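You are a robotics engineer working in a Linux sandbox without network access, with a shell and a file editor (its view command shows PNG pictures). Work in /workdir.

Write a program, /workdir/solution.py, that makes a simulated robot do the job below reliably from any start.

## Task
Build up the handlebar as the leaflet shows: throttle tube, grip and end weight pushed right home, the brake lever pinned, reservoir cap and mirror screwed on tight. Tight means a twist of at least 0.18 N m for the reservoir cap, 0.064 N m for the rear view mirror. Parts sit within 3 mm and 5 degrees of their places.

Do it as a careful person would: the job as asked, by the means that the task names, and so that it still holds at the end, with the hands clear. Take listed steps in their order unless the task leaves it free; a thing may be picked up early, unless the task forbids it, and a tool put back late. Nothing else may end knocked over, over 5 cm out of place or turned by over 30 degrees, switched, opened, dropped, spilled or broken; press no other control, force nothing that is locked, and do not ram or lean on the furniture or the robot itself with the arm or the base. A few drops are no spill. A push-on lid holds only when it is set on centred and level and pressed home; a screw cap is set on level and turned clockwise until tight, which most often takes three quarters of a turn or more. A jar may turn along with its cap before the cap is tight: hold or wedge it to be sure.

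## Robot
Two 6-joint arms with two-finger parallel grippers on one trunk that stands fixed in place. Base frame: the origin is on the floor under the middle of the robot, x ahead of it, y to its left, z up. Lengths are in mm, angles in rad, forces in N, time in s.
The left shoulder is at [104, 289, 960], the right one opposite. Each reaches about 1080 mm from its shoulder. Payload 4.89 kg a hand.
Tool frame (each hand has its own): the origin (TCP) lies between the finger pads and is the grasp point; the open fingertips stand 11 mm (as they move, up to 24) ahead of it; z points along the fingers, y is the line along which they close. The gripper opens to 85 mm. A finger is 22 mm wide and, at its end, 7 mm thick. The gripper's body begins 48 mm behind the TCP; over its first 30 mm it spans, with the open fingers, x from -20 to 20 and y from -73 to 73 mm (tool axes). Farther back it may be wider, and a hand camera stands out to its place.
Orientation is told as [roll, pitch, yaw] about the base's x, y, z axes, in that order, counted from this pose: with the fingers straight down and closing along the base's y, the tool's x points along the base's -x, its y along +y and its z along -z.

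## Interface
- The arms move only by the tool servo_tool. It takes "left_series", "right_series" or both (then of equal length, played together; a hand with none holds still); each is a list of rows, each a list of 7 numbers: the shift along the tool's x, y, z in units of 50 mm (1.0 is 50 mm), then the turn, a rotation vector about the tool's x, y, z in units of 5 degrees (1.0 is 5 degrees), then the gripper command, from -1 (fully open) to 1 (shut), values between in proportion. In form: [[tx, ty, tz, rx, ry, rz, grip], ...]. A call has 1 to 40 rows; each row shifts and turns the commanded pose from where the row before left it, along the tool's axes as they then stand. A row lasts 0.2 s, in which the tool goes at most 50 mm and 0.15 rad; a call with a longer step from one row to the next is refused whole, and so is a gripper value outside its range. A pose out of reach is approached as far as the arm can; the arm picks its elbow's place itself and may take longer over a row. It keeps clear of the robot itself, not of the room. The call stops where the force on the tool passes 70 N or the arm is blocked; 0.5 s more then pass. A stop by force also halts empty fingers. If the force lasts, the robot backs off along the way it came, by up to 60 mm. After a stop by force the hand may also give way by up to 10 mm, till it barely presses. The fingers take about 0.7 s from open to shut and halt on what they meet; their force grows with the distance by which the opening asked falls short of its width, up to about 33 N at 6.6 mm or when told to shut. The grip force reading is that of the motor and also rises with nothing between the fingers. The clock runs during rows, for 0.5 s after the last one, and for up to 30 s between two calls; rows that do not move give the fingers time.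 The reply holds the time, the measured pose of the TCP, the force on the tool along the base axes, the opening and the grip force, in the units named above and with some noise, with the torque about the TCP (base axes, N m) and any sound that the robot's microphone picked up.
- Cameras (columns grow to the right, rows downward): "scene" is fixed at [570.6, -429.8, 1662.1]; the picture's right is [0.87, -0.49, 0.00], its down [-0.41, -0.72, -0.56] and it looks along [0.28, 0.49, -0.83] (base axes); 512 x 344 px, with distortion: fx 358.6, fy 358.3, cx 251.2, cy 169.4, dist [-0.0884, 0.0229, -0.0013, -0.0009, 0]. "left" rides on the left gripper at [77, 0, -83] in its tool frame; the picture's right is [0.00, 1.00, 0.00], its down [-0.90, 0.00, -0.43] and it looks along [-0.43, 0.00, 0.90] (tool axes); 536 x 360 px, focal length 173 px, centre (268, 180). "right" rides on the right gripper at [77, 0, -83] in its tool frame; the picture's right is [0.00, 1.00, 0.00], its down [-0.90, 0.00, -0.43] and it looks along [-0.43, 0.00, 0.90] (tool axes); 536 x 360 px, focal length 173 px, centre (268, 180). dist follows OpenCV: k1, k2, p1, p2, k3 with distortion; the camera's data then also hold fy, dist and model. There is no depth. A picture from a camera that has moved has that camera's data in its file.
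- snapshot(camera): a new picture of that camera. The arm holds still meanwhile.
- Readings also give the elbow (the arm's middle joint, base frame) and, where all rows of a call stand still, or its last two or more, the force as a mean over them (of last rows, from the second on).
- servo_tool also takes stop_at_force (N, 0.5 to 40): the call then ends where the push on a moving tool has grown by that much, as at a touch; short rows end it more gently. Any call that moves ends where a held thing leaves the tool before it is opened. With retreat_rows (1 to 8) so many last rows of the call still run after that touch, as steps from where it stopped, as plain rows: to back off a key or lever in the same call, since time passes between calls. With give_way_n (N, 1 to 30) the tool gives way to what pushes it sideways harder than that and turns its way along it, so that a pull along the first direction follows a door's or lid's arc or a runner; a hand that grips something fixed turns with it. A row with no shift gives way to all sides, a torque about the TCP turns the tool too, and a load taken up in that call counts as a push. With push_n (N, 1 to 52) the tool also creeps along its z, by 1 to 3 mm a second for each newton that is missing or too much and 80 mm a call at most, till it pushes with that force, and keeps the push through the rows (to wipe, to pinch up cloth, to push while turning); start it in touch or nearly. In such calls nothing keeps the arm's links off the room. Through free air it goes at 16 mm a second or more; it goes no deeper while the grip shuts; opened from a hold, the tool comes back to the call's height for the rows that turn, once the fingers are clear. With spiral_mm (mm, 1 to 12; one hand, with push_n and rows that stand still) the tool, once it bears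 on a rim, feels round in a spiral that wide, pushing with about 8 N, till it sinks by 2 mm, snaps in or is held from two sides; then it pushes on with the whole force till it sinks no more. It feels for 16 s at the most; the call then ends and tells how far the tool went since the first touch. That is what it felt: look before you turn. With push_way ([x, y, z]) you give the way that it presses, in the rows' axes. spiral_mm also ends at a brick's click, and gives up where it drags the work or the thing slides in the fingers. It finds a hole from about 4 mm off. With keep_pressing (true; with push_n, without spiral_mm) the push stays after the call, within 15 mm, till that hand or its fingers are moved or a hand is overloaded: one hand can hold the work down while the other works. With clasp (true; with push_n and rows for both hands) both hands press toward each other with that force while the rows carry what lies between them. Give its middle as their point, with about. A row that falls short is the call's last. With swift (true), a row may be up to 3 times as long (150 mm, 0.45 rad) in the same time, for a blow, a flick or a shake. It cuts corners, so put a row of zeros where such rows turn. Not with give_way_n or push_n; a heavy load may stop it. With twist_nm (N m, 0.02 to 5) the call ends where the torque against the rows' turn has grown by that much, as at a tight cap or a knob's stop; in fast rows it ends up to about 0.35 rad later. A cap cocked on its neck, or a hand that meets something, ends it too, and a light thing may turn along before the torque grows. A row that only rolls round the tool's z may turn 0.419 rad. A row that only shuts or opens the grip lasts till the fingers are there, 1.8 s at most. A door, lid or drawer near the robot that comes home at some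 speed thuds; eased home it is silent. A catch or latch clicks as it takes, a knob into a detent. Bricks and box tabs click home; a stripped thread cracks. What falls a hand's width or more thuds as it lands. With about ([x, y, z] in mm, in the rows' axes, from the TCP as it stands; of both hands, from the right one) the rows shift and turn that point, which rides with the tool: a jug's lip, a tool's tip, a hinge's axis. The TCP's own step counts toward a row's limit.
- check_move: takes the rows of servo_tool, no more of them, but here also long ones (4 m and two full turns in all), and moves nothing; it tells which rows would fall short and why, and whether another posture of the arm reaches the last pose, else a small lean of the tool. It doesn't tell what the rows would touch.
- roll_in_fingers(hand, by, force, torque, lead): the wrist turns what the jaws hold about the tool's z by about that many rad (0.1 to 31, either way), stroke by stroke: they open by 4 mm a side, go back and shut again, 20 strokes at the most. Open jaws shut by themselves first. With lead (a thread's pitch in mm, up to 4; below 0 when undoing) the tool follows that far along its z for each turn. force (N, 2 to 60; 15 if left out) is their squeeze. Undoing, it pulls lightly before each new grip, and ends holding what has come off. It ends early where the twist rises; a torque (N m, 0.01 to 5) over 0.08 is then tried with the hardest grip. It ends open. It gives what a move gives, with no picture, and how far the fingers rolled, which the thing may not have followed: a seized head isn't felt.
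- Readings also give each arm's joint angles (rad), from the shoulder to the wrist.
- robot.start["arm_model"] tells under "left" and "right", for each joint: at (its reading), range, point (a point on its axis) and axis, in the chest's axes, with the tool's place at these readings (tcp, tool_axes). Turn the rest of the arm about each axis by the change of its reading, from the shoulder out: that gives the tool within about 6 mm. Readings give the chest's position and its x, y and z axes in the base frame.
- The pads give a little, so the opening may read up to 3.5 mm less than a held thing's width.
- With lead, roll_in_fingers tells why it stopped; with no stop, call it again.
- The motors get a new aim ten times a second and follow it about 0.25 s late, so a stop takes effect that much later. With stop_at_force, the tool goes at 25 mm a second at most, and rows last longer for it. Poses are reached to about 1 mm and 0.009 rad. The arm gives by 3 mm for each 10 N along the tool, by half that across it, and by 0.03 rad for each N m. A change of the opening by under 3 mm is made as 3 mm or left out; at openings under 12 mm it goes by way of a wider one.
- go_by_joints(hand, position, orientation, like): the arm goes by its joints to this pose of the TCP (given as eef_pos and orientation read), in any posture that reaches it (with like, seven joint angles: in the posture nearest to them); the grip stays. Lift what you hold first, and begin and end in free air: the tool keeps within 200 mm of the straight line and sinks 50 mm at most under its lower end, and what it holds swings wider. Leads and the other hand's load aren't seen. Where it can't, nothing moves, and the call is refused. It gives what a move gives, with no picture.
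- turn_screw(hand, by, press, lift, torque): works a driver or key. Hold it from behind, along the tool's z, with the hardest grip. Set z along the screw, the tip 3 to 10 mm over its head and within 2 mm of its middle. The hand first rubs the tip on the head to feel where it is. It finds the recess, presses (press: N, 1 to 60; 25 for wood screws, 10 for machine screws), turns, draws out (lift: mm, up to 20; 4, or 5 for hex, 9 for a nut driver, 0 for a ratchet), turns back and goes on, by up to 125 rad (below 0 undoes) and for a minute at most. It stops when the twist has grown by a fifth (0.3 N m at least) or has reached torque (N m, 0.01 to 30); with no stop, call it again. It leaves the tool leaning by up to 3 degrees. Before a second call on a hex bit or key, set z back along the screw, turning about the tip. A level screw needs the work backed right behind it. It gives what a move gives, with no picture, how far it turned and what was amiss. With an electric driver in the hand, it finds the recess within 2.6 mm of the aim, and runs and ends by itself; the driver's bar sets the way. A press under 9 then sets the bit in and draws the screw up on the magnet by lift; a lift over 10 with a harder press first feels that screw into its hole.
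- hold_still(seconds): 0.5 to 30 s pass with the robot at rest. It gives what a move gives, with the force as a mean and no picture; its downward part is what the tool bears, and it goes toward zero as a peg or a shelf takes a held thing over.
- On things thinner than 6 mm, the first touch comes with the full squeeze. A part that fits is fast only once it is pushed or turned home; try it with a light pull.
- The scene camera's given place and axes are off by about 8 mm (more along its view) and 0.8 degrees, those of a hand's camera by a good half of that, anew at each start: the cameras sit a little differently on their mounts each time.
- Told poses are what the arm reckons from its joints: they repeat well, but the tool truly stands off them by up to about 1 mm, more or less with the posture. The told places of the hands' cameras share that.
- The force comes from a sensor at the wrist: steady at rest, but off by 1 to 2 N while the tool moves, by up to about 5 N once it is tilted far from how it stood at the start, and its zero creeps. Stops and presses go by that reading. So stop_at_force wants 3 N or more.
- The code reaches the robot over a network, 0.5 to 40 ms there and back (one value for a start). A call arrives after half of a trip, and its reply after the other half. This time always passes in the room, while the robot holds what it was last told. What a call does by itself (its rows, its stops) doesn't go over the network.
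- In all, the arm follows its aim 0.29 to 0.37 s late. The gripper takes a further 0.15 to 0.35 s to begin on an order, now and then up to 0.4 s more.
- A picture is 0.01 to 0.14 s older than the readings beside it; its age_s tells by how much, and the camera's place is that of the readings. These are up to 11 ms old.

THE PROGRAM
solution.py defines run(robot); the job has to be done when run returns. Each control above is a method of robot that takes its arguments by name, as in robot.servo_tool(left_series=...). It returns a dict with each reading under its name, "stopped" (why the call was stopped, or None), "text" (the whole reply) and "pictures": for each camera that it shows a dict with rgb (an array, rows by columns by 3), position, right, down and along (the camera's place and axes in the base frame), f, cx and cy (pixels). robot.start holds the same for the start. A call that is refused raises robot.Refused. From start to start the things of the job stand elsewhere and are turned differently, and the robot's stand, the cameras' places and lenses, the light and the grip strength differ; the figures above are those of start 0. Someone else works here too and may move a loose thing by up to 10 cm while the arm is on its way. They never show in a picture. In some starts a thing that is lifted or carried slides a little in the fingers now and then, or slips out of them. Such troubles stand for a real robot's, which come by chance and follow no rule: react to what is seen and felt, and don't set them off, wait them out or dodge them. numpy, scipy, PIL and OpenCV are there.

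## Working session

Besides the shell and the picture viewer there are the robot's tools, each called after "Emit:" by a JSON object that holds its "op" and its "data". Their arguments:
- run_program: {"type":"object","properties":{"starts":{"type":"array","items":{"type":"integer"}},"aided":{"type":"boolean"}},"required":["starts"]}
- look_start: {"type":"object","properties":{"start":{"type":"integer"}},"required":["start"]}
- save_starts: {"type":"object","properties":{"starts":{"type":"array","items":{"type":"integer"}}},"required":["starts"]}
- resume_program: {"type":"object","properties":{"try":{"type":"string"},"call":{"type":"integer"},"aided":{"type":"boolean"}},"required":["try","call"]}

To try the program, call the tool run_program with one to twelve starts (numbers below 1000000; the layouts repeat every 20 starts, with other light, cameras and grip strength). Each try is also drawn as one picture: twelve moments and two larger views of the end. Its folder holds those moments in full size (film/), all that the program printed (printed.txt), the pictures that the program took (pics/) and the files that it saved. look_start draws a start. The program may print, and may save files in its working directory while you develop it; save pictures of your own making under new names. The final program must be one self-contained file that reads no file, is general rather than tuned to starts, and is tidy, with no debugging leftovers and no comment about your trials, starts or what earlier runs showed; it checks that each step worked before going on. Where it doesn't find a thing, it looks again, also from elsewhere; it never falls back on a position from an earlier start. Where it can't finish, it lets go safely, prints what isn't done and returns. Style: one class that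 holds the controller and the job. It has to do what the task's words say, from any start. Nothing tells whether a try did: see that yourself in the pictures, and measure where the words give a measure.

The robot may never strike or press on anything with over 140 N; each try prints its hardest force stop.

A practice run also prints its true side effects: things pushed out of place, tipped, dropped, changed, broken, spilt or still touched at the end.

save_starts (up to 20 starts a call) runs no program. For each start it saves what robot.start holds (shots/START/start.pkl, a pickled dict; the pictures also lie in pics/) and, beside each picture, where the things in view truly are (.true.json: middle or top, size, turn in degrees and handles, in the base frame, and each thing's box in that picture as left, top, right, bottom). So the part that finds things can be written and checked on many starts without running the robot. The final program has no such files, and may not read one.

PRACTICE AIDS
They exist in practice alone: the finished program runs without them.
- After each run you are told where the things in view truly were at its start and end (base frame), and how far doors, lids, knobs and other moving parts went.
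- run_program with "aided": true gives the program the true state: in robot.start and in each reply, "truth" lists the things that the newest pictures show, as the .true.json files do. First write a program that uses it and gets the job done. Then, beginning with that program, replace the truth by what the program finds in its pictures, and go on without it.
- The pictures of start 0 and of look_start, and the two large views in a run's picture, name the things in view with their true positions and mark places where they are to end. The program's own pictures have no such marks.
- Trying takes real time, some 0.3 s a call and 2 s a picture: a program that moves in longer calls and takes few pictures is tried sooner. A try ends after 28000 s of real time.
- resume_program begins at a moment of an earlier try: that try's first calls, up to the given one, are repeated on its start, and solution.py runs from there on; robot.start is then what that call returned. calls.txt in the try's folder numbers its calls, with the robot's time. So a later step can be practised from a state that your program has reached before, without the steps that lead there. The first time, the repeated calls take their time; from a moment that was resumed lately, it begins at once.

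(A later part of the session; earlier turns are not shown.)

```bash
cd /workdir; cat src/d_motion.py src/e_vision.py
```

```text
class Handlebar:
    """The controller and the job. A step that goes wrong raises RuntimeError and is tried anew."""

    def __init__(self, robot):
        self.robot = robot
        self.reply = dict(robot.start)
        self.lens = robot.start["pictures"]["left"]
        self.shoulders = {hand: carry(shift(robot.start["chest position"]), robot.start["arm_model"][hand]["point"][0])
                          for hand in HANDS}
        self.opening = {hand: 85 for hand in HANDS}
        self.mounts = {hand: SimpleNamespace(pose=CAMERA, middle=np.zeros(3), hand=hand) for hand in HANDS}
        self.wood = {}
        self.things = {}
        self.grasp = {hand: None for hand in HANDS}
        self.reserved = {hand: [] for hand in HANDS}
        self.done, self.tight = set(), set()
        self.origin = None

    # ---- Readings and plain moves

    def tool(self, hand):
        pose = shift(self.reply[hand + "_eef_pos"])
        pose[:3, :3] = Rotation.from_euler("xyz", self.reply[hand + "_orientation"]).as_matrix()
        return pose @ DOWN

    def width(self, hand):
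        return self.reply[hand + "_grip_width"]

    def force(self, hand):
        return np.array(self.reply[hand + "_contact_force"])

    def load(self, hand):
        return next((thing for thing in self.things.values() if thing.hand == hand), None)

    def where(self, thing, view=None):
        """A thing's pose in the base frame, now or when a view was taken. A held thing keeps its pose in the hand."""
        if thing.hand is None:
            return self.home(thing.name) if getattr(thing, "name", None) in self.done else thing.pose
        return (view.tools[thing.hand] if view else self.tool(thing.hand)) @ thing.pose

    def follow(self, hand, poses, **options):
        """Sends the tool through these poses, one a row, and tells why it stopped short, if it did."""
        grip = float(np.clip(1 - 2 * self.opening[hand] / 85, -1, 1))
        steps = [inverse(old) @ new for old, new in zip([self.tool(hand), *poses], poses)]
        rows = [[*map(float, step[:3, 3] / 50), *map(float, turn_of(step) / 5), grip] for step in steps]
        for first in range(0, len(rows), 40):
            self.reply.update(self.robot.servo_tool(**{hand + "_series": rows[first:first + 40]}, **options))
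            if self.reply["stopped"]:
                break
        return self.reply["stopped"]

    def set_fingers(self, hand, opening):
        self.opening[hand] = opening
        self.follow(hand, [self.tool(hand)] * 2)

    def slide(self, hand, goal, step=10, **options):
        """Moves straight to a pose and tells whether something stopped the tool on the way."""
        poses = self.line(hand, self.tool(hand), goal, step)
        return bool(self.follow(hand, poses + poses[-1:], **options))

    # ---- Reach and clearance

    def posture(self, hand, tool):
        """For a tool pose: the reach to spare (below 0 if there is none), the wrist's roll and the arm's joints."""
        shoulder, offset, axis = self.shoulders[hand], -SIDE[hand] * ARM_OFFSET, tool[:3, 2]
        wrist = tool[:3, 3] - WRIST * axis
        x, y, _ = wrist - shoulder
        heading = np.arctan2(y, x) - np.arcsin(offset / max(np.hypot(x, y), ARM_OFFSET))
        aside = np.array([-np.sin(heading), np.cos(heading), 0])
        bend = np.cross(axis, aside)
        knuckle = wrist - KNUCKLE * unit(bend)
        line = knuckle - offset * aside - shoulder
        span = np.linalg.norm(line)
        along = (span + (UPPER_ARM ** 2 - FOREARM ** 2) / span) / 2
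        rise = np.sqrt(max(UPPER_ARM ** 2 - along ** 2, 0))
        elbow = shoulder + (along * line + rise * np.cross(line, aside)) / span
        roll = np.degrees(np.arctan2(bend @ tool[:3, 1], -bend @ tool[:3, 0]))
        spare = min(UPPER_ARM + FOREARM - 6 - span, span - 260, 4 * (170 - abs(roll)),
                    300 * (np.linalg.norm(bend) - 0.3), 300 * (0.15 - axis[2]))
        joints = [tool[:3, 3] - 185 * axis, wrist - 15 * axis, knuckle - 10 * unit(bend),
                  shoulder + line - 0.15 * offset * aside, elbow, elbow + offset * aside]
        return spare, roll, np.array(joints)

    def spare(self, hand, tools):
        return min(self.posture(hand, tool)[0] for tool in tools)

    def arm(self, hand, tool, opening):
        """An arm's solids in groups, each with the pose that it is given in."""
        joints = self.posture(hand, tool)[2]
        links = [capsule(start, end, ARM_RADIUS - 8) for start, end in zip(joints, joints[1:])]
        return [(tool, hand_shape(round(opening))), (np.eye(4), links)]

    def obstacles(self, hand, ignore=()):
        other = OTHER[hand]
        groups = [(self.where(thing), SHAPES[name]) for name, thing in self.things.items()
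                  if thing.hand != hand and name not in ignore]
        if other not in ignore:
            for tool in [self.tool(other), *self.reserved[other]]:
                groups += self.arm(other, tool, self.width(other))
        return groups

    def clearance(self, hand, tools, opening, obstacles, load=None):
        """The least gap, up to 40 mm, between obstacles and the arm, with a load if given, at these tool poses."""
        points = hand_points(round(opening))
        if load:
            points = np.vstack([points, carry(load.pose, cloud(load.name))])
        clouds = np.array([carry(tool, points) for tool in tools])
        hubs, reach = clouds.mean(1), np.linalg.norm(points - points.mean(0), axis=1).max()
        joints = np.array([self.posture(hand, tool)[2] for tool in tools])
        links = np.linspace(joints[:, :-1], joints[:, 1:], 7).reshape(-1, 3)
        least = 40
        for pose, shape in obstacles:
            local = inverse(pose)
            local_hubs, local_links = carry(local, hubs), carry(local, links)
            for piece in shape:
                near = np.linalg.norm(local_links - piece.middle, axis=1) < piece.reach + ARM_RADIUS + least
                least = distance(piece, local_links[near]).min(initial=least + ARM_RADIUS) - ARM_RADIUS
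                spots = clouds[distance(piece, local_hubs) < reach + least].reshape(-1, 3)
                near = np.sum((spots - carry(pose, piece.middle)) ** 2, 1) < (piece.reach + max(least, 0)) ** 2
                least = distance(piece, carry(local, spots[near])).min(initial=least)
        return least

    # ---- Moves through free air

    def line(self, hand, start, end, step):
        """Poses on the straight way between two, with the wrist rolling the way round that its range allows."""
        tilt = swing(start[:3, 2], end[:3, 2])
        roll = turn_of(inverse(twist(tilt) @ start) @ end)[2]
        roll += 360 * round((self.posture(hand, end)[1] - self.posture(hand, start)[1] - roll) / 360)
        way, origin = end[:3, 3] - start[:3, 3], start[:3, 3]
        count = int(max(np.linalg.norm(way) / step, np.hypot(np.linalg.norm(tilt), roll) / min(8, 1 + step / 3))) + 1
        return [shift(way * part) @ twist(tilt * part, origin) @ start @ twist(Z * roll * part)
                for part in np.arange(1, count + 1) / count]

    def route(self, hand, goal):
        """The corners of the shortest clear way to a pose: straight, or up, across and down."""
        start, obstacles, load = self.tool(hand), self.obstacles(hand), self.load(hand)
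        ends = [self.clearance(hand, [pose], self.width(hand), obstacles, load) for pose in (start, goal)]
        ways = [[start, goal]]
        for rise, back in product((0, 30, 70, 120, 180, 250), (0, 60, 150)):
            level = max(start[2, 3], goal[2, 3]) + rise
            high = [shift(-back * (pose[0, 3] > 700), 0, level - pose[2, 3]) @ pose for pose in (start, goal)]
            halfway = [shift((high[1] - high[0])[:3, 3]) @ high[0], shift((high[0] - high[1])[:3, 3]) @ high[1]]
            ways += [[start, *high, goal], *([start, high[0], turned_at, high[1], goal] for turned_at in halfway)]
        ways.sort(key=lambda way: np.linalg.norm(np.diff(np.array(way)[:, :3, 3], axis=0), axis=1).sum() + 20 * len(way))
        limit = min(0, self.spare(hand, [start]) - 1)
        for margin, way in product(sorted({min(gap, min(ends) - 1) for gap in (15, 3)}, reverse=True), ways):
            legs = [self.line(hand, old, new, 25) for old, new in zip(way, way[1:])]
            gaps = [margin, *[12] * (len(legs) - 2), margin]
            if all(self.spare(hand, leg) > limit for leg in legs) and all(
                    self.clearance(hand, leg, self.width(hand), obstacles, load) >= gap for leg, gap in zip(legs, gaps)):
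                return way
        return None

    def go(self, hand, goal, way=None):
        way = way or self.route(hand, goal)
        if way is None:
            raise RuntimeError(f"the {hand} hand has no clear way")
        load = self.load(hand)
        step = PARTS[load.name].pace if load else 45
        poses = [pose for old, new in zip(way, way[1:]) for pose in self.line(hand, old, new, step)]
        stopped = self.follow(hand, poses + poses[-1:] * 2)
        if not stopped and 2 < np.linalg.norm((self.tool(hand) - goal)[:3, 3]) < 20:
            stopped = self.slide(hand, goal)
        if stopped or np.linalg.norm((self.tool(hand) - goal)[:3, 3]) > 5:
            raise RuntimeError(f"the {hand} hand did not get where it was sent ({stopped})")

    def park(self, hand):
        rest = shift(500, SIDE[hand] * 480, 1100) @ DOWN
        if np.linalg.norm((self.tool(hand) - rest)[:3, 3]) > 10:
            self.go(hand, rest)

    # ---- Pictures

    def snap(self, hand):
        """A view: the hand camera's picture, with the arms as they stand."""
        rgb = self.robot.snapshot(camera=hand)["pictures"][hand]["rgb"].astype(np.float32)
        tools = {side: self.tool(side) for side in HANDS}
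        arms = [(tools[hand], hand_shape(round(self.width(hand)))[:-3])]
        arms += self.arm(OTHER[hand], tools[OTHER[hand]], self.width(OTHER[hand]))
        return SimpleNamespace(rgb=rgb, camera=hand, tools=tools, arms=arms, pose=tools[hand], middle=np.zeros(3),
                               hand=None, maps=None)

    def eye(self, view):
        return view.pose @ self.mounts[view.camera].pose

    def project(self, view, points):
        """The pixels of points, their depths, and which of them lie in the picture."""
        local = carry(inverse(self.eye(view)), points)
        depth = np.maximum(local[..., 2], 1)
        centre = np.array([self.lens["cx"], self.lens["cy"]]) - 0.5
        pixels = local[..., :2] / depth[..., None] * self.lens["f"] + centre
        return pixels, depth, (depth > 15) & (np.abs(pixels - centre) < centre - 4).all(-1)

    def scenery(self, view, ignore=()):
        return view.arms + [(self.where(thing, view), SHAPES[name]) for name, thing in self.things.items()
                            if name not in ignore]

    def colours(self, view):
        """A view's colour maps, for which the board in it tells the exposure and the colour cast."""
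        if view.maps is None:
            spots = carry(self.things["board"].pose, np.mgrid[-150:151:12, -348:349:12, :1].reshape(3, -1).T)
            pixels, _, shown = self.project(view, spots)
            shown &= ~hidden(self.eye(view)[:3, 3], spots, self.scenery(view))
            if shown.sum() > 30:
                self.wood[view.camera] = np.median(sample(view.rgb, pixels[shown]), 0)
            view.maps = colour_maps(view.rgb, self.wood[view.camera])
        return view.maps

    # ---- Fitting shapes to pictures

    def outline(self, thing, view):
        """The visible points of a thing's outline, their outward normals and their colours."""
        pose, eye = self.where(thing, view), self.eye(view)[:3, 3]
        shape = squashed_grip(self.width(thing.hand)) if thing.name == "grip" and thing.hand else SHAPES[thing.name]
        pieces = [piece for piece in shape if piece.colour]
        rims = [silhouette(piece, carry(inverse(pose), eye), 0.012) for piece in pieces]
        points = carry(pose, np.vstack([rim[0] for rim in rims]))
        normals = np.vstack([rim[1] for rim in rims]) @ pose[:3, :3].T
        colours = np.repeat([piece.colour for piece in pieces], [len(rim[0]) for rim in rims])
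        _, depth, shown = self.project(view, points)
        beside = points + normals * depth[:, None] * 0.008
        scenery = self.scenery(view, [thing.name]) + [(pose, shape)]
        shown[shown] = ~hidden(eye, beside[shown], scenery, colours[shown])
        return points[shown], normals[shown], colours[shown]

    def edges(self, view, points, normals, colours, span):
        """Seeks the edges across outline points, up to span pixels off.

        Gives their offsets in pixels, how plain they are from 0 to 1, and the pixels that a millimetre makes.
        """
        pixels, depth, _ = self.project(view, points)
        across = (normals @ self.eye(view)[:3, :3])[:, :2]
        scale = self.lens["f"] / depth / np.linalg.norm(across, axis=1)
        across /= np.linalg.norm(across, axis=1)[:, None]
        offsets = np.arange(-span - 3, span + 3.1, 0.5)
        lines = pixels[:, None] + across[:, None] * offsets[:, None]
        beside = across[:, None, ::-1] * (0.8, -0.8)
        profile = np.mean([sample(view.rgb, lines + beside * side) for side in (-1, 0, 1)], 0)
        match = np.zeros(lines.shape[:2])
        for colour in set(colours):
            match[colours == colour] = sample(self.colours(view)[colour], lines[colours == colour])
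        match = gaussian_filter1d(match, 1.5, 1)
        steep = np.linalg.norm(gaussian_filter1d(np.log(profile + 20), 1.5, 1, order=1), axis=2)
        peak = (steep[:, 6:-6] >= steep[:, 5:-7]) & (steep[:, 6:-6] >= steep[:, 7:-5])
        plain = peak * np.minimum(steep[:, 6:-6] / 0.05, 1) * (0.1 + 0.9 * match[:, 2:-10]) * (1 - 0.7 * match[:, 10:-2])
        best = (plain * steep[:, 6:-6] ** 0.25 * np.exp(-0.5 * (offsets[6:-6] / span) ** 2)).argmax(1)
        rows = np.arange(len(points))
        window = profile[rows[:, None], best[:, None] + np.arange(2, 11)]
        rise = np.maximum(np.diff(np.einsum("nsc,nc->ns", window, window[:, -1] - window[:, 0])), 0) ** 2
        fine = rise @ np.arange(-1.75, 2, 0.5) / (rise.sum(1) + 1e-9)
        return offsets[best + 6] + fine, plain[rows, best], scale

    def fit(self, views, loose, spans=(6, 4, 2, 2)):
        """Moves things, camera mounts and views till the outlines lie on the pictures' edges.

        loose lists them, each with how far it is likely to be off: three shifts and three turns, along the axes
        of its hand if it rides on one. Each thing gets a score for each view, from 0 to 1, and the count of its
        outline's points in that view.
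        """
        slot = {id(item): slice(6 * index, 6 * index + 6) for index, (item, _) in enumerate(loose)}
        stiffness = 1 / np.concatenate([slack for _, slack in loose]) ** 2
        moved = np.zeros(len(stiffness))
        things = [item for item, _ in loose if hasattr(item, "name")]
        for span in spans:
            slopes, offsets, weights = [np.zeros((0, len(moved)))], [[]], [[]]
            for thing in things:
                thing.scores, thing.counts = np.zeros((2, len(views)))
            for (index, view), thing in product(enumerate(views), things):
                points, normals, colours = self.outline(thing, view)
                if not len(points):
                    continue
                offset, plain, scale = self.edges(view, points, normals, colours, span)
                thing.scores[index], thing.counts[index] = np.mean(plain * np.exp(-offset ** 2 / 2)), len(points)
                slope = np.zeros((len(points), len(moved)))
                for item, sign in ((thing, 1), (self.mounts[view.camera], -1), (view, -1)):
                    if id(item) in slot:
                        axes = view.tools[item.hand][:3, :3] if item.hand else np.eye(3)
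                        levers = np.cross(points - carry(self.where(item, view), item.middle), normals)
                        slope[:, slot[id(item)]] = np.hstack([normals @ axes, np.radians(levers @ axes)]) * sign
                slopes.append(slope * scale[:, None])
                offsets.append(offset)
                weights.append(plain)
            slopes, offsets, weights = np.vstack(slopes), np.concatenate(offsets), np.concatenate(weights)
            step = np.zeros(len(moved))
            for tolerance in np.geomspace(span, span / 4, 5):
                weighted = slopes.T * weights / (1 + ((offsets - slopes @ step) / tolerance) ** 2)
                step = np.linalg.solve(weighted @ slopes + np.diag(stiffness), weighted @ offsets - stiffness * moved)
            moved += step
            for item, _ in loose:
                change = step[slot[id(item)]]
                item.pose = shift(change[:3]) @ twist(change[3:], carry(item.pose, item.middle)) @ item.pose

    @staticmethod
    def score(thing):
        return (thing.scores @ thing.counts) / (thing.counts.sum() + 10)

    def viewpoint(self, hand, points, toward, gap=170, side=None):
        """Takes a view of points from gap mm off, as near to the direction toward as reach, room and sight allow."""
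        target, obstacles = points.mean(0), self.obstacles(hand)
        blinds = [(pose, shape) for pose, shape in obstacles if gap_to(pose, shape, target) > 0]
        side = self.tool(hand)[:3, 0] if side is None else side
        ways = [unit(toward), Z, *(way for lean in np.radians((20, 35, 50, 65, 75))
                                   for way in ring(Z * np.cos(lean), Z, np.sin(lean), 12))]
        rolls = {roll: twist(Z * roll) @ twist(Y * 8) @ shift(-CAMERA[:3, 3]) for roll in range(-180, 180, 30)}
        choices = []
        for way in ways:
            cost = angle(way, toward) + 150 * hidden(target + way * gap, points, blinds).mean()
            for far in (1, 1.4, 1.9):
                eye = frame(target + way * gap * far, -way, side + 1e-3)
                choices += [(cost + 60 * far + abs(roll) / 4, eye @ tool) for roll, tool in rolls.items()]
        tools = (tool for _, tool in sorted(choices, key=lambda choice: choice[0]) if tool[2, 2] < -0.15
                 and self.spare(hand, [tool]) > 10 and self.clearance(hand, [tool], self.width(hand), obstacles) >= 25)
        for tool in islice(tools, 6):
            way = self.route(hand, tool)
            if way:
                self.go(hand, tool, way)
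                return self.snap(hand)
        raise RuntimeError(f"the {hand} hand finds no place to look from")

    # ---- Finding things

    def sight_map(self, view, scenery, colour=None):
        """For every second pixel of a view, how far it sees."""
        rows, columns = np.mgrid[:view.rgb.shape[0]:2, :view.rgb.shape[1]:2] + 0.5
        ways = np.stack([columns - self.lens["cx"], rows - self.lens["cy"], np.full(rows.shape, self.lens["f"])], -1)
        eye = self.eye(view)
        ways = (ways / np.linalg.norm(ways, axis=-1, keepdims=True)).reshape(-1, 3) @ eye[:3, :3].T
        return cv2.erode(sight(eye[:3, 3], ways, scenery, colour).reshape(rows.shape).astype(np.float32), None)

    def gather(self, points, layers):
        """The sum of what some views' maps show at points, and the number of the views that see them."""
        total, count = np.zeros((2, *points.shape[:-1]))
        for view, image, sights in layers:
            pixels, _, shown = self.project(view, points)
            shown &= sample(sights, pixels / 2) > np.linalg.norm(points - self.eye(view)[:3, 3], axis=-1) - 10
            total += shown * sample(image, pixels)
            count += shown
        return total, count

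    def find_board(self, views):
        """The pose where an oblong of the board's size stands out most in red against what lies round it."""
        layers = [(view, np.log((view.rgb[..., 0] + 20) / (view.rgb[..., 1] + 20)), self.sight_map(view, view.arms))
                  for view in views]
        grid = np.mgrid[-700:701:10, -900:901:10, :1].transpose(1, 2, 3, 0)[:, :, 0]
        found = []
        for height, yaw in product(range(660, 870, 15), range(-45, 46, 5)):
            plane = shift(750, 0, height) @ twist(Z * yaw)
            inner, outer = (cv2.boxFilter(np.dstack(self.gather(carry(plane, grid), layers)), -1, size, normalize=False)
                            for size in ((71, 33), (79, 41)))
            rim = outer - inner
            level = outer[..., 0] / (outer[..., 1] + 1)
            contrast = (inner[..., 0] - level * inner[..., 1]) / np.sqrt(inner[..., 1] + rim[..., 1] + 500)
            found.append((contrast.max(), plane @ shift(grid.reshape(-1, 3)[contrast.argmax()])))
        return max(found, key=lambda entry_: entry_[0])[1]

    def find_leaflet(self, views):
        """Guesses at the leaflet behind the board: where its face would be white just inside its border, and not outside."""
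        layers = [(view, self.colours(view)["white"], self.sight_map(view, self.scenery(view, ["bench"]))) for view in views]
        rise, along = np.mgrid[-25:295:10, -700:701:10]
        face = np.dstack([96 * (rise / 265 - 1), along, rise])
        found = []
        for x, yaw in product(range(260, 480, 10), range(-27, 28, 3)):
            pose = self.things["board"].pose @ shift(x, 0, BENCH) @ twist(Z * yaw)
            total, count = self.gather(carry(pose, face), layers)
            outer, whole, inner = (np.convolve((total - 0.35 * count)[cut:len(rise) - cut].sum(0), np.ones(49 - 2 * cut), "same")
                                   for cut in (0, 3, 6))
            contrast = 2 * whole - outer - inner
            found.append((contrast.max(), pose @ shift(Y * along[0, contrast.argmax()])))
        found.sort(key=lambda entry_: -entry_[0])
        return [placed("leaflet", pose, (20, 20, 1, 0.3, 0.3, 5)) for _, pose in found[:4]]

    def search(self, name, views, centre, extent, spacing):
        """Guesses at how a thing rests within extent of centre, by the colours in some views."""
        board = self.things["board"].pose
        anchor, marks = landmarks(name)
        rests = [shift(Z * (level - lowest(name, turn))) @ turn for turn, level, _, _ in RESTS[name]]
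        x, y, _ = carry(inverse(board), centre)
        low = np.array([max(x - extent[0], BENCH_EDGE), y - extent[1], BENCH + 1])
        high = np.array([x + extent[0], y + extent[1], max(carry(rest, cloud(name))[:, 2].max() for rest in rests) + 10])
        grid = np.stack(np.meshgrid(*map(np.arange, low, high, [spacing] * 3), indexing="ij"), -1)
        volumes = {}
        for colour in marks:
            layers = [(view, self.colours(view)[colour], self.sight_map(view, self.scenery(view, [name]), colour))
                      for view in views]
            total, seen = self.gather(carry(board, grid), layers)
            volumes[colour] = (total + 0.1) / (seen + 0.5)

        def evidence(points, colour):
            cells = np.moveaxis(((points - low) / spacing + 0.5).astype(int), -1, 0)
            return volumes[colour].flat[np.ravel_multi_index(cells, grid.shape[:3], mode="clip")]

        guesses = []
        for rest, (_, _, yaws, slack) in zip(rests, RESTS[name]):
            spots = grid[:, :, 0].reshape(-1, 3) * (1, 1, 0) + Z * carry(rest, anchor)[2]
            spots = spots[np.argsort(-evidence(spots, SHAPES[name][0].colour))[:800]]
            poses = [twist(Z * yaw) @ shift(-carry(rest, anchor)) @ rest for yaw in np.arange(yaws) * 360 / yaws]
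            chances = np.array([sum(evidence(spots[:, None] + carry(pose, rows[:, :3]), colour) @ rows[:, 3]
                                    for colour, rows in marks.items()) for pose in poses])
            for _ in range(3):
                yaw, spot = np.unravel_index(chances.argmax(), chances.shape)
                guesses.append((chances.max(), placed(name, board @ shift(spots[spot]) @ poses[yaw], slack)))
                alike = np.cos((np.arange(yaws) - yaw) * 2 * np.pi / yaws) > 0.7
                chances[np.ix_(alike, np.linalg.norm(spots - spots[spot], axis=1) < 20)] = 0
        best = max(chance for chance, _ in guesses)
        return [thing for chance, thing in guesses if chance > max(0.6 * best, 0.1)]

    def borne(self, thing):
        """Whether a thing would lie on something, neither hanging in the air nor sunk into the board or the bench."""
        points = carry(thing.pose, cloud(thing.name))
        gaps = {name: gap_to(self.where(other), SHAPES[name], points) for name, other in self.things.items()
                if name != thing.name}
        return min(gaps.values()) < 2.5 and min(gaps["board"], gaps["bench"]) > -2.5

    def settle(self, guesses, views, span, least=FOUND):
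        """Takes the guess at a thing's pose that best fits some views, and tells whether any is good enough.

        A guess is favoured where something bears the thing, and more where that settles its tilt.
        """
        def merit(thing):
            return self.score(thing) + 0.06 * (thing.slack[3] <= 1) + 0.12 * (thing.hand is None and self.borne(thing))

        for spans, keep in (((span, 3), 4), ((2, 2), 1)):
            for thing in guesses:
                self.fit(views, [(thing, thing.slack)], spans)
            guesses = sorted(guesses, key=merit, reverse=True)[:keep]
        if guesses and self.score(guesses[0]) >= least:
            self.things[guesses[0].name] = guesses[0]
            return True
        return False
```

```bash
cd /workdir; cat src/f_plan.py; sed -n 1,250p src/g_job.py
```

```text
    # ---- Choosing hands and grasps

    def stations(self, name, hand, grasp, pose, away, tilt=None):
        """Ways to stand at a part, the cheapest first: the tool at the part, backed off, and with the part moved away.

        tilt is the lean from the vertical that the tool must have, if it must have one.
        """
        found = []
        for turn in turns(name, pose):
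            tool = turn @ grasp.pose
            off = abs(angle(tool[:3, 2], -Z) - (tilt or 0))
            if off < (75 if tilt is None else 5):
                tools = [tool, tool @ shift(Z * -STANDOFF), shift(away) @ tool]
                if self.spare(hand, tools[::2]) > 0:
                    cost = 0.6 * off + abs(self.posture(hand, tool)[1]) / 12 + 2 * max(25 - self.spare(hand, tools), 0)
                    found.append((cost, tools))
        return sorted(found, key=lambda station: station[0])

    def roomiest(self, name, hand, grasp, stations, least=0.6):
        """Of some stations, the cheapest that leaves the arm the least gap, where little room counts as a cost."""
        best = (np.inf, None)
        ground = [(self.things[floor].pose, SHAPES[floor]) for floor in ("board", "bench")]
        others = self.obstacles(hand, (name, "board", "bench", OTHER[hand]))
        for cost, (tool, backed, away) in stations:
            if cost >= best[0]:
                break
            legs = [([tool, *self.line(hand, tool, backed, 12)], grasp.opening),
                    ([tool, *self.line(hand, tool, away, 25)], grasp.width)]
            below = min(self.clearance(hand, poses[:1], opening, ground) for poses, opening in legs)
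            if below > least:
                gap = min(self.clearance(hand, poses, opening, others) for poses, opening in legs)
                cost += 8 * max(5 - gap, 0) + 2 * max(3 - below, 0)
                if gap > least and cost < best[0]:
                    best = (cost, tool)
        return best

    def plan(self, name, stops, options=None):
        """The hand and the grasp that best serve a part at each of some stops, and the tool's pose at the first."""
        choices, best = [], (np.inf, None)
        for hand, grasp in product(HANDS, options or PARTS[name].grasps):
            stations = [self.stations(name, hand, grasp, *stop) for stop in stops]
            if all(stations):
                choices.append((grasp.cost + sum(found[0][0] for found in stations), hand, grasp, stations))
        for least, hand, grasp, stations in sorted(choices, key=lambda choice: choice[0]):
            if least >= best[0]:
                break
            cost, tools = grasp.cost, []
            for found in stations:
                more, tool = self.roomiest(name, hand, grasp, found) if cost < best[0] else (np.inf, None)
                cost += more
                tools.append(tool)
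            if cost < best[0]:
                best = (cost, SimpleNamespace(hand=hand, grasp=grasp, tool=tools[0]))
        return best[1]

    def home(self, name):
        return self.things["jig"].pose @ PARTS[name].home

    def home_stop(self, name):
        part, jig = PARTS[name], self.things["jig"].pose
        away = jig[:3, :3] @ part.ready - self.home(name)[:3, 2] * part.short
        return self.home(name) @ shift(Z * part.short), away, 70 if name == "grip" else None

    def resting_places(self, name):
        """Free places on the board from which a part can be taken to the jig, its holder first."""
        board, holder = self.things["board"].pose, PARTS[name].holder
        spots = sorted((board @ shift(-115, y, 0) for y in range(-160, 260, 30)), key=lambda spot: abs(spot[1, 3]))
        rests = {"pin": [LYING, twist(Z * 180) @ LYING], "mirror": [], "tube": [], "grip": [], "weight": []}.get(name, [UPRIGHT])
        places = [(spot @ shift(Z * -lowest(name, rest)) @ rest, 25, "") for spot in spots for rest in rests]
        for pose, room, own in [(board @ holder, 0, "holders")] + places if holder is not None else places:
            points, others = carry(pose, cloud(name)), self.obstacles("left", (name, own, "board", "bench", "right"))
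            free = all(gap_to(at, shape, points) > room for at, shape in others)
            if free and self.plan(name, [(pose, LIFT), self.home_stop(name)]):
                yield pose

    # ---- Looking for things

    def survey(self):
        """Finds the board and the jig, how the cameras truly sit, and then the leaflet and the parts."""
        views = self.overview(0)
        pose = self.find_board(views)
        self.things.update({name: placed(name, pose) for name in ("board", "bench", "holders", "jig")})
        board, jig = self.things["board"], self.things["jig"]
        mounts = [(self.mounts[hand], (5, 5, 5, 0.5, 0.5, 0.5)) for hand in HANDS]
        self.fit(views, [(board, (30, 30, 30, 0.3, 0.3, 5)), *mounts], (16, 10, 6, 3))
        jig.pose = board.pose
        for hand in HANDS:
            outward = SIDE[hand] * Y
            spot = carry(board.pose, [[-70, 0, 40]]) + 130 * outward
            for toward, side in ((Z, outward), (Z + 0.7 * outward, outward), (Z - 0.8 * X, -X),
                                 (Z - 0.5 * outward, -outward), (Z, -outward)):
                views.append(self.viewpoint(hand, spot, toward, 290, side))
            self.park(hand)
        self.fit(views, [(board, (10, 10, 10, 0.1, 0.1, 2)), *mounts], (10, 5, 3))
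        jig.pose = board.pose
        self.fit(views, [(board, STEADY), (jig, (10, 10, 1, 0.1, 0.1, 3)), *mounts], (5, 3, 2, 2))
        self.things["bench"].pose = self.things["holders"].pose = board.pose
        if min(self.score(board), self.score(jig)) < FOUND:
            raise RuntimeError("the board with the jig was not found")
        views = views[:2] + views[2::2]
        self.settle(self.find_leaflet(views), views, 10, 0)
        for name in ("grip", "tube", "weight", "lever", "mirror", "cap", "diaphragm", "plate", "pin"):
            self.scan(name, views)

    def overview(self, round_):
        """Views from high over the bench, from other places in each round."""
        views = []
        for hand in HANDS:
            self.park(OTHER[hand])
            for x, y, lean in [[(740, 190, 0)], [(700, 60, 10), (720, 380, 0)], [(620, 250, -10), (800, 280, 30)]][round_ % 3]:
                self.go(hand, shift(x, SIDE[hand] * y, 1130 - 40 * (round_ > 0)) @ twist(Y * -lean) @ DOWN)
                views.append(self.snap(hand))
        self.park(HANDS[-1])
        return views

    def scan(self, name, views):
        """Seeks a part all over the bench."""
        self.things.pop(name, None)
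        board, holder = self.things["board"].pose, PARTS[name].holder
        guesses = self.search(name, views, board[:3, 3], (300, 520), 4 if name == "pin" else 5)
        if holder is not None:
            guesses.append(placed(name, board @ holder))
        return self.settle(guesses, views, 5)

    def close_views(self, points):
        """Views of some points from three sides, by the hand that is nearer to them."""
        hand = min(HANDS, key=lambda side: np.linalg.norm(self.shoulders[side] - points.mean(0)))
        self.park(OTHER[hand])
        gap = 130 + np.ptp(points, axis=0).max() / 2
        outward = SIDE[hand] * Y
        return [self.viewpoint(hand, points, toward, gap, -X) for toward in (Z - 0.9 * X - 0.3 * outward, Z + 0.2 * X, Z + outward)]

    def locate(self, name):
        """Looks closely at a part where it was last seen, and all over the bench if it is not there. Gives the views."""
        for round_ in range(1, 7):
            if name not in self.things and not self.scan(name, self.overview(round_)):
                continue
            known = self.things.pop(name)
            middle = carry(known.pose, known.middle)
            self.things[name] = known
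            views = self.close_views(self.spots(known))
            if not self.settle([placed(name, known.pose, known.slack), *self.on_jig(name, middle)], views, 5, 0):
                continue
            if self.depth_left(name) is None or self.score(self.things[name]) < FOUND:
                extent = 60 + np.ptp(cloud(name), axis=0).max()
                guesses = [self.things[name], placed(name, self.things[name].pose),
                           *self.search(name, views, middle, (extent, extent), 3)]
                if not self.settle(guesses, views, 4):
                    del self.things[name]
                    continue
            thing = self.things[name]
            if self.depth_left(name) is not None:
                self.fit(views, [(thing, thing.slack), (self.things["jig"], STEADY), *((view, DRIFT) for view in views[1:])], (3, 2, 2))
            if np.linalg.norm(carry(thing.pose, thing.middle) - middle) < 30:
                return views
        raise RuntimeError(f"the {name} is nowhere to be seen")

    def spots(self, thing):
        points = cloud(thing.name)
        return carry(self.where(thing), points[::len(points) // 40 + 1])

    def on_jig(self, name, near):
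        """Guesses at a part that is at home or on its way in, if that is near."""
        home, way = self.home(name), self.things["jig"].pose[:3, :3] @ PARTS[name].ready
        if np.linalg.norm(home[:3, 3] - near) > 260:
            return []
        way = way * (1, 1, name != "lever")
        parts = np.arange(0, np.linalg.norm(way) - 10, 8)
        rest, slack = (home @ twist(X * 2), IN_JAWS) if name == "lever" else (home, ON_BAR if name in SLID else IN_BORE)
        yaws = range(0, 360, 30 if name == "mirror" else 360)
        return [placed(name, shift(unit(way) * part) @ rest @ twist(Z * yaw), slack) for part, yaw in product(parts, yaws)]

    def offset(self, name, pose=None):
        """How far a part is from its place, in the axes of that place, and by how many degrees it is askew."""
        error = inverse(self.home(name)) @ (self.where(self.things[name]) if pose is None else pose)
        return error[:3, 3], angle(error[:3, 1], Y) if name == "lever" else angle(error[:3, 2], Z)

    def depth_left(self, name):
        """How much farther a part that has started on its way in has to go; None if it has not started."""
        off, askew = self.offset(name)
        if name == "lever":
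            return np.linalg.norm(off) if np.linalg.norm(off) < 25 and askew < 25 else None
        started = np.hypot(*off[:2]) < 6 and -5 < off[2] < np.linalg.norm(PARTS[name].ready) - 12 and askew < 25
        return off[2] if started else None

    def seated(self, name):
        off, askew = self.offset(name)
        return abs(off[2]) < 1.8 and np.hypot(*off[:2]) < (2 if name == "lever" else 3.5) and askew < 4.5

    # ---- Taking and leaving parts

    def confirm(self, thing, hand, views):
        """Takes a new view and refines a resting part's pose with it; the part must still be there."""
        views.append(self.snap(hand))
        self.fit(views, [(thing, thing.slack)], (3, 2, 2))
        if thing.counts[-1] > 8 and thing.scores[-1] < 0.5 * self.score(thing):
            raise RuntimeError(f"the {thing.name} is no longer where it was seen")

    def close_on(self, name, hand, grasp):
        self.grasp[hand] = grasp
        self.set_fingers(hand, grasp.squeeze)
        if not -3.5 < self.width(hand) - grasp.width < (6.5 if name == "grip" else 3.5):
            raise RuntimeError(f"the fingers closed to {self.width(hand)} mm on the {name}")

    def take(self, name, plan, views):
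        """Goes to a part, checks that it is still there, and closes the fingers on it."""
        thing, hand, grasp = self.things[name], plan.hand, plan.grasp
        self.park(OTHER[hand])
        self.set_fingers(hand, grasp.opening)
        self.go(hand, self.backed(hand, plan.tool))
        tool, thing.pose = plan.tool, plan.tool @ inverse(grasp.pose)
        for gap in (12, 0):
            before = carry(thing.pose, thing.middle)
            self.confirm(thing, hand, views)
            tool = shift(carry(thing.pose, thing.middle) - before) @ tool
            self.slide(hand, tool @ shift(Z * -gap), stop_at_force=6)
            if (inverse(tool) @ self.tool(hand))[2, 3] < -gap - 3:
                raise RuntimeError(f"the fingers met something before the {name}")
        self.confirm(thing, hand, views)
        self.close_on(name, hand, grasp)
        held = inverse(self.tool(hand)) @ thing.pose
        pinch = carry(held @ grasp.pose, Z * (fingertip(grasp.width) - 5))
        squared = twist(swing((held @ grasp.pose)[:3, 1], Y), pinch) @ held
        if self.depth_left(name) is None:
            self.origin = thing.pose
        thing.hand, thing.pose = hand, shift(Y * -pinch[1]) @ squared

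    def lift(self, thing, away=LIFT):
        self.slide(thing.hand, shift(away) @ self.tool(thing.hand), PARTS[thing.name].pace / 3)
        self.check_hold(thing, [self.snap(thing.hand)])

    def check_hold(self, thing, views):
        """Finds how a held part lies in the fingers and, where another hand looks on, where the jig is against it."""
        hand, name = thing.hand, thing.name
        if len(views) > 1:
            self.fit(views, [(self.things["jig"], STEADY), *((view, DRIFT) for view in views[1:])], (4, 2, 2))
        if self.width(hand) > self.grasp[hand].width - 4:
            self.settle([placed(name, thing.pose, slack, hand) for slack in (FIRM, HELD)], views, 5, 0)
            held, pads = self.things[name], Z * fingertip(self.width(hand))
            if held.scores[held.counts > 15].min(initial=1) < SURE:
                slips = product((0, -10, 10), (0, 8), (0, -8, 8, -20, 20, -35, 35))
                self.settle([placed(name, shift(x, 0, z) @ twist(Y * turn, pads) @ thing.pose, HELD, hand) for x, z, turn in slips],
                            views, 6, self.score(held) + 0.08)
            held = self.things[name]
            if self.score(held) > FOUND - 0.08:
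                if gap_to(held.pose, SHAPES[name], pads + np.mgrid[-11:12:2, :1, -38:1:2].reshape(3, -1).T) < 1:
                    return
                held.pose, held.hand, held.slack = self.where(held), None, ASKEW
        raise RuntimeError(f"the {name} is not in the {hand} hand")

    def let_go(self, hand):
        """Opens the fingers off what they hold and backs the hand away."""
        thing = self.load(hand)
        if thing:
            thing.pose, thing.hand, thing.slack = self.where(thing), None, ASKEW
        if self.grasp[hand]:
            self.set_fingers(hand, self.grasp[hand].opening)
            self.grasp[hand] = None
        self.back_off(hand)

    def backed(self, hand, tool):
        """A tool pose drawn back along the fingers, by STANDOFF where the arm reaches that."""
        poses = [tool @ shift(Z * -gap) for gap in (STANDOFF, 40, 25)]
        return next((pose for pose in poses if self.spare(hand, [pose]) > 0), poses[-1])

    def back_off(self, hand):
        self.slide(hand, self.backed(hand, self.tool(hand)), 12)

    def bring(self, thing, pose, away, tilt=None):
        """Carries a held part to where it stands off a pose by away."""
        hand, name = thing.hand, thing.name
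        grasp = self.grasp[hand]._replace(pose=inverse(thing.pose))
        tool = self.roomiest(name, hand, grasp, self.stations(name, hand, grasp, pose, away, tilt), -4)[1]
        if tool is None:
            raise RuntimeError(f"the {name} cannot be set in as it lies in the fingers")
        self.go(hand, shift(away) @ tool)

    def move_over(self, name, views):
        """Lays a part down where and as it can be taken to the jig."""
        thing, options = self.things[name], PARTS[name].grasps + MAKESHIFT.get(name, [])
        places = islice(self.resting_places(name), 6) if self.plan(name, [(thing.pose, LIFT)], options) else []
        for pose in places:
            plan = self.plan(name, [(thing.pose, LIFT), (pose, LIFT)], options)
            if plan:
                self.take(name, plan, views)
                self.lift(thing)
                self.bring(self.things[name], pose, LIFT)
                self.push(plan.hand, -Z, LIFT[2] + 4, 3)
                self.let_go(plan.hand)
                return
        raise RuntimeError(f"no hand can take the {name} as it lies")

    # ---- Setting parts in

    def push(self, hand, way, length, force, step=3):
        """Moves along a way till the push grows by force, and tells whether it did."""
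        return self.slide(hand, shift(unit(way) * length) @ self.tool(hand), step, stop_at_force=force)

    def aligned(self, thing, offset):
        """The tool pose that puts a held part square to its place and off it by offset (in the jig's axes)."""
        home, pose = self.home(thing.name), self.where(thing)
        if thing.name in ROUND:
            home = frame(home[:3, 3], home[:3, 2], pose[:3, 0])
        return shift(self.things["jig"].pose[:3, :3] @ offset) @ home @ inverse(thing.pose)

    def line_up(self, name):
        """Holds a part ready before its place, watched by both cameras till it stands right."""
        part, hand, jig = PARTS[name], self.things[name].hand, self.things["jig"]
        self.reserved[hand] = [self.aligned(self.things[name], part.ready * 0)]
        mouth = carry(jig.pose, part.home[:3, 3] + part.ready - unit(part.ready) * 8) + ring(X * 0, Z, 7, 12)
        for _ in range(3):
            across = unit(np.cross(Z, (self.tool(hand) @ CAMERA)[:3, 3] - mouth[0]))
            across *= np.sign(across @ (self.shoulders[OTHER[hand]] - mouth[0]))
            toward = jig.pose[:3, :3] @ part.watch if part.watch else across + 0.6 * Z
            views = [self.snap(hand)]
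            for turn in (0, SIDE[hand] * 75) if name == "mirror" else (0,):
                with suppress(RuntimeError):
                    views.append(self.viewpoint(OTHER[hand], mouth, carry(twist(Z * turn), toward), 150))
            self.check_hold(self.things[name], views)
            goal, tool = self.aligned(self.things[name], part.ready), self.tool(hand)
            self.slide(hand, goal, 4)
            if np.linalg.norm((goal - tool)[:3, 3]) < 3 and np.linalg.norm(turn_of(inverse(tool) @ goal)) < 2:
                break
        self.reserved[hand] = []
```

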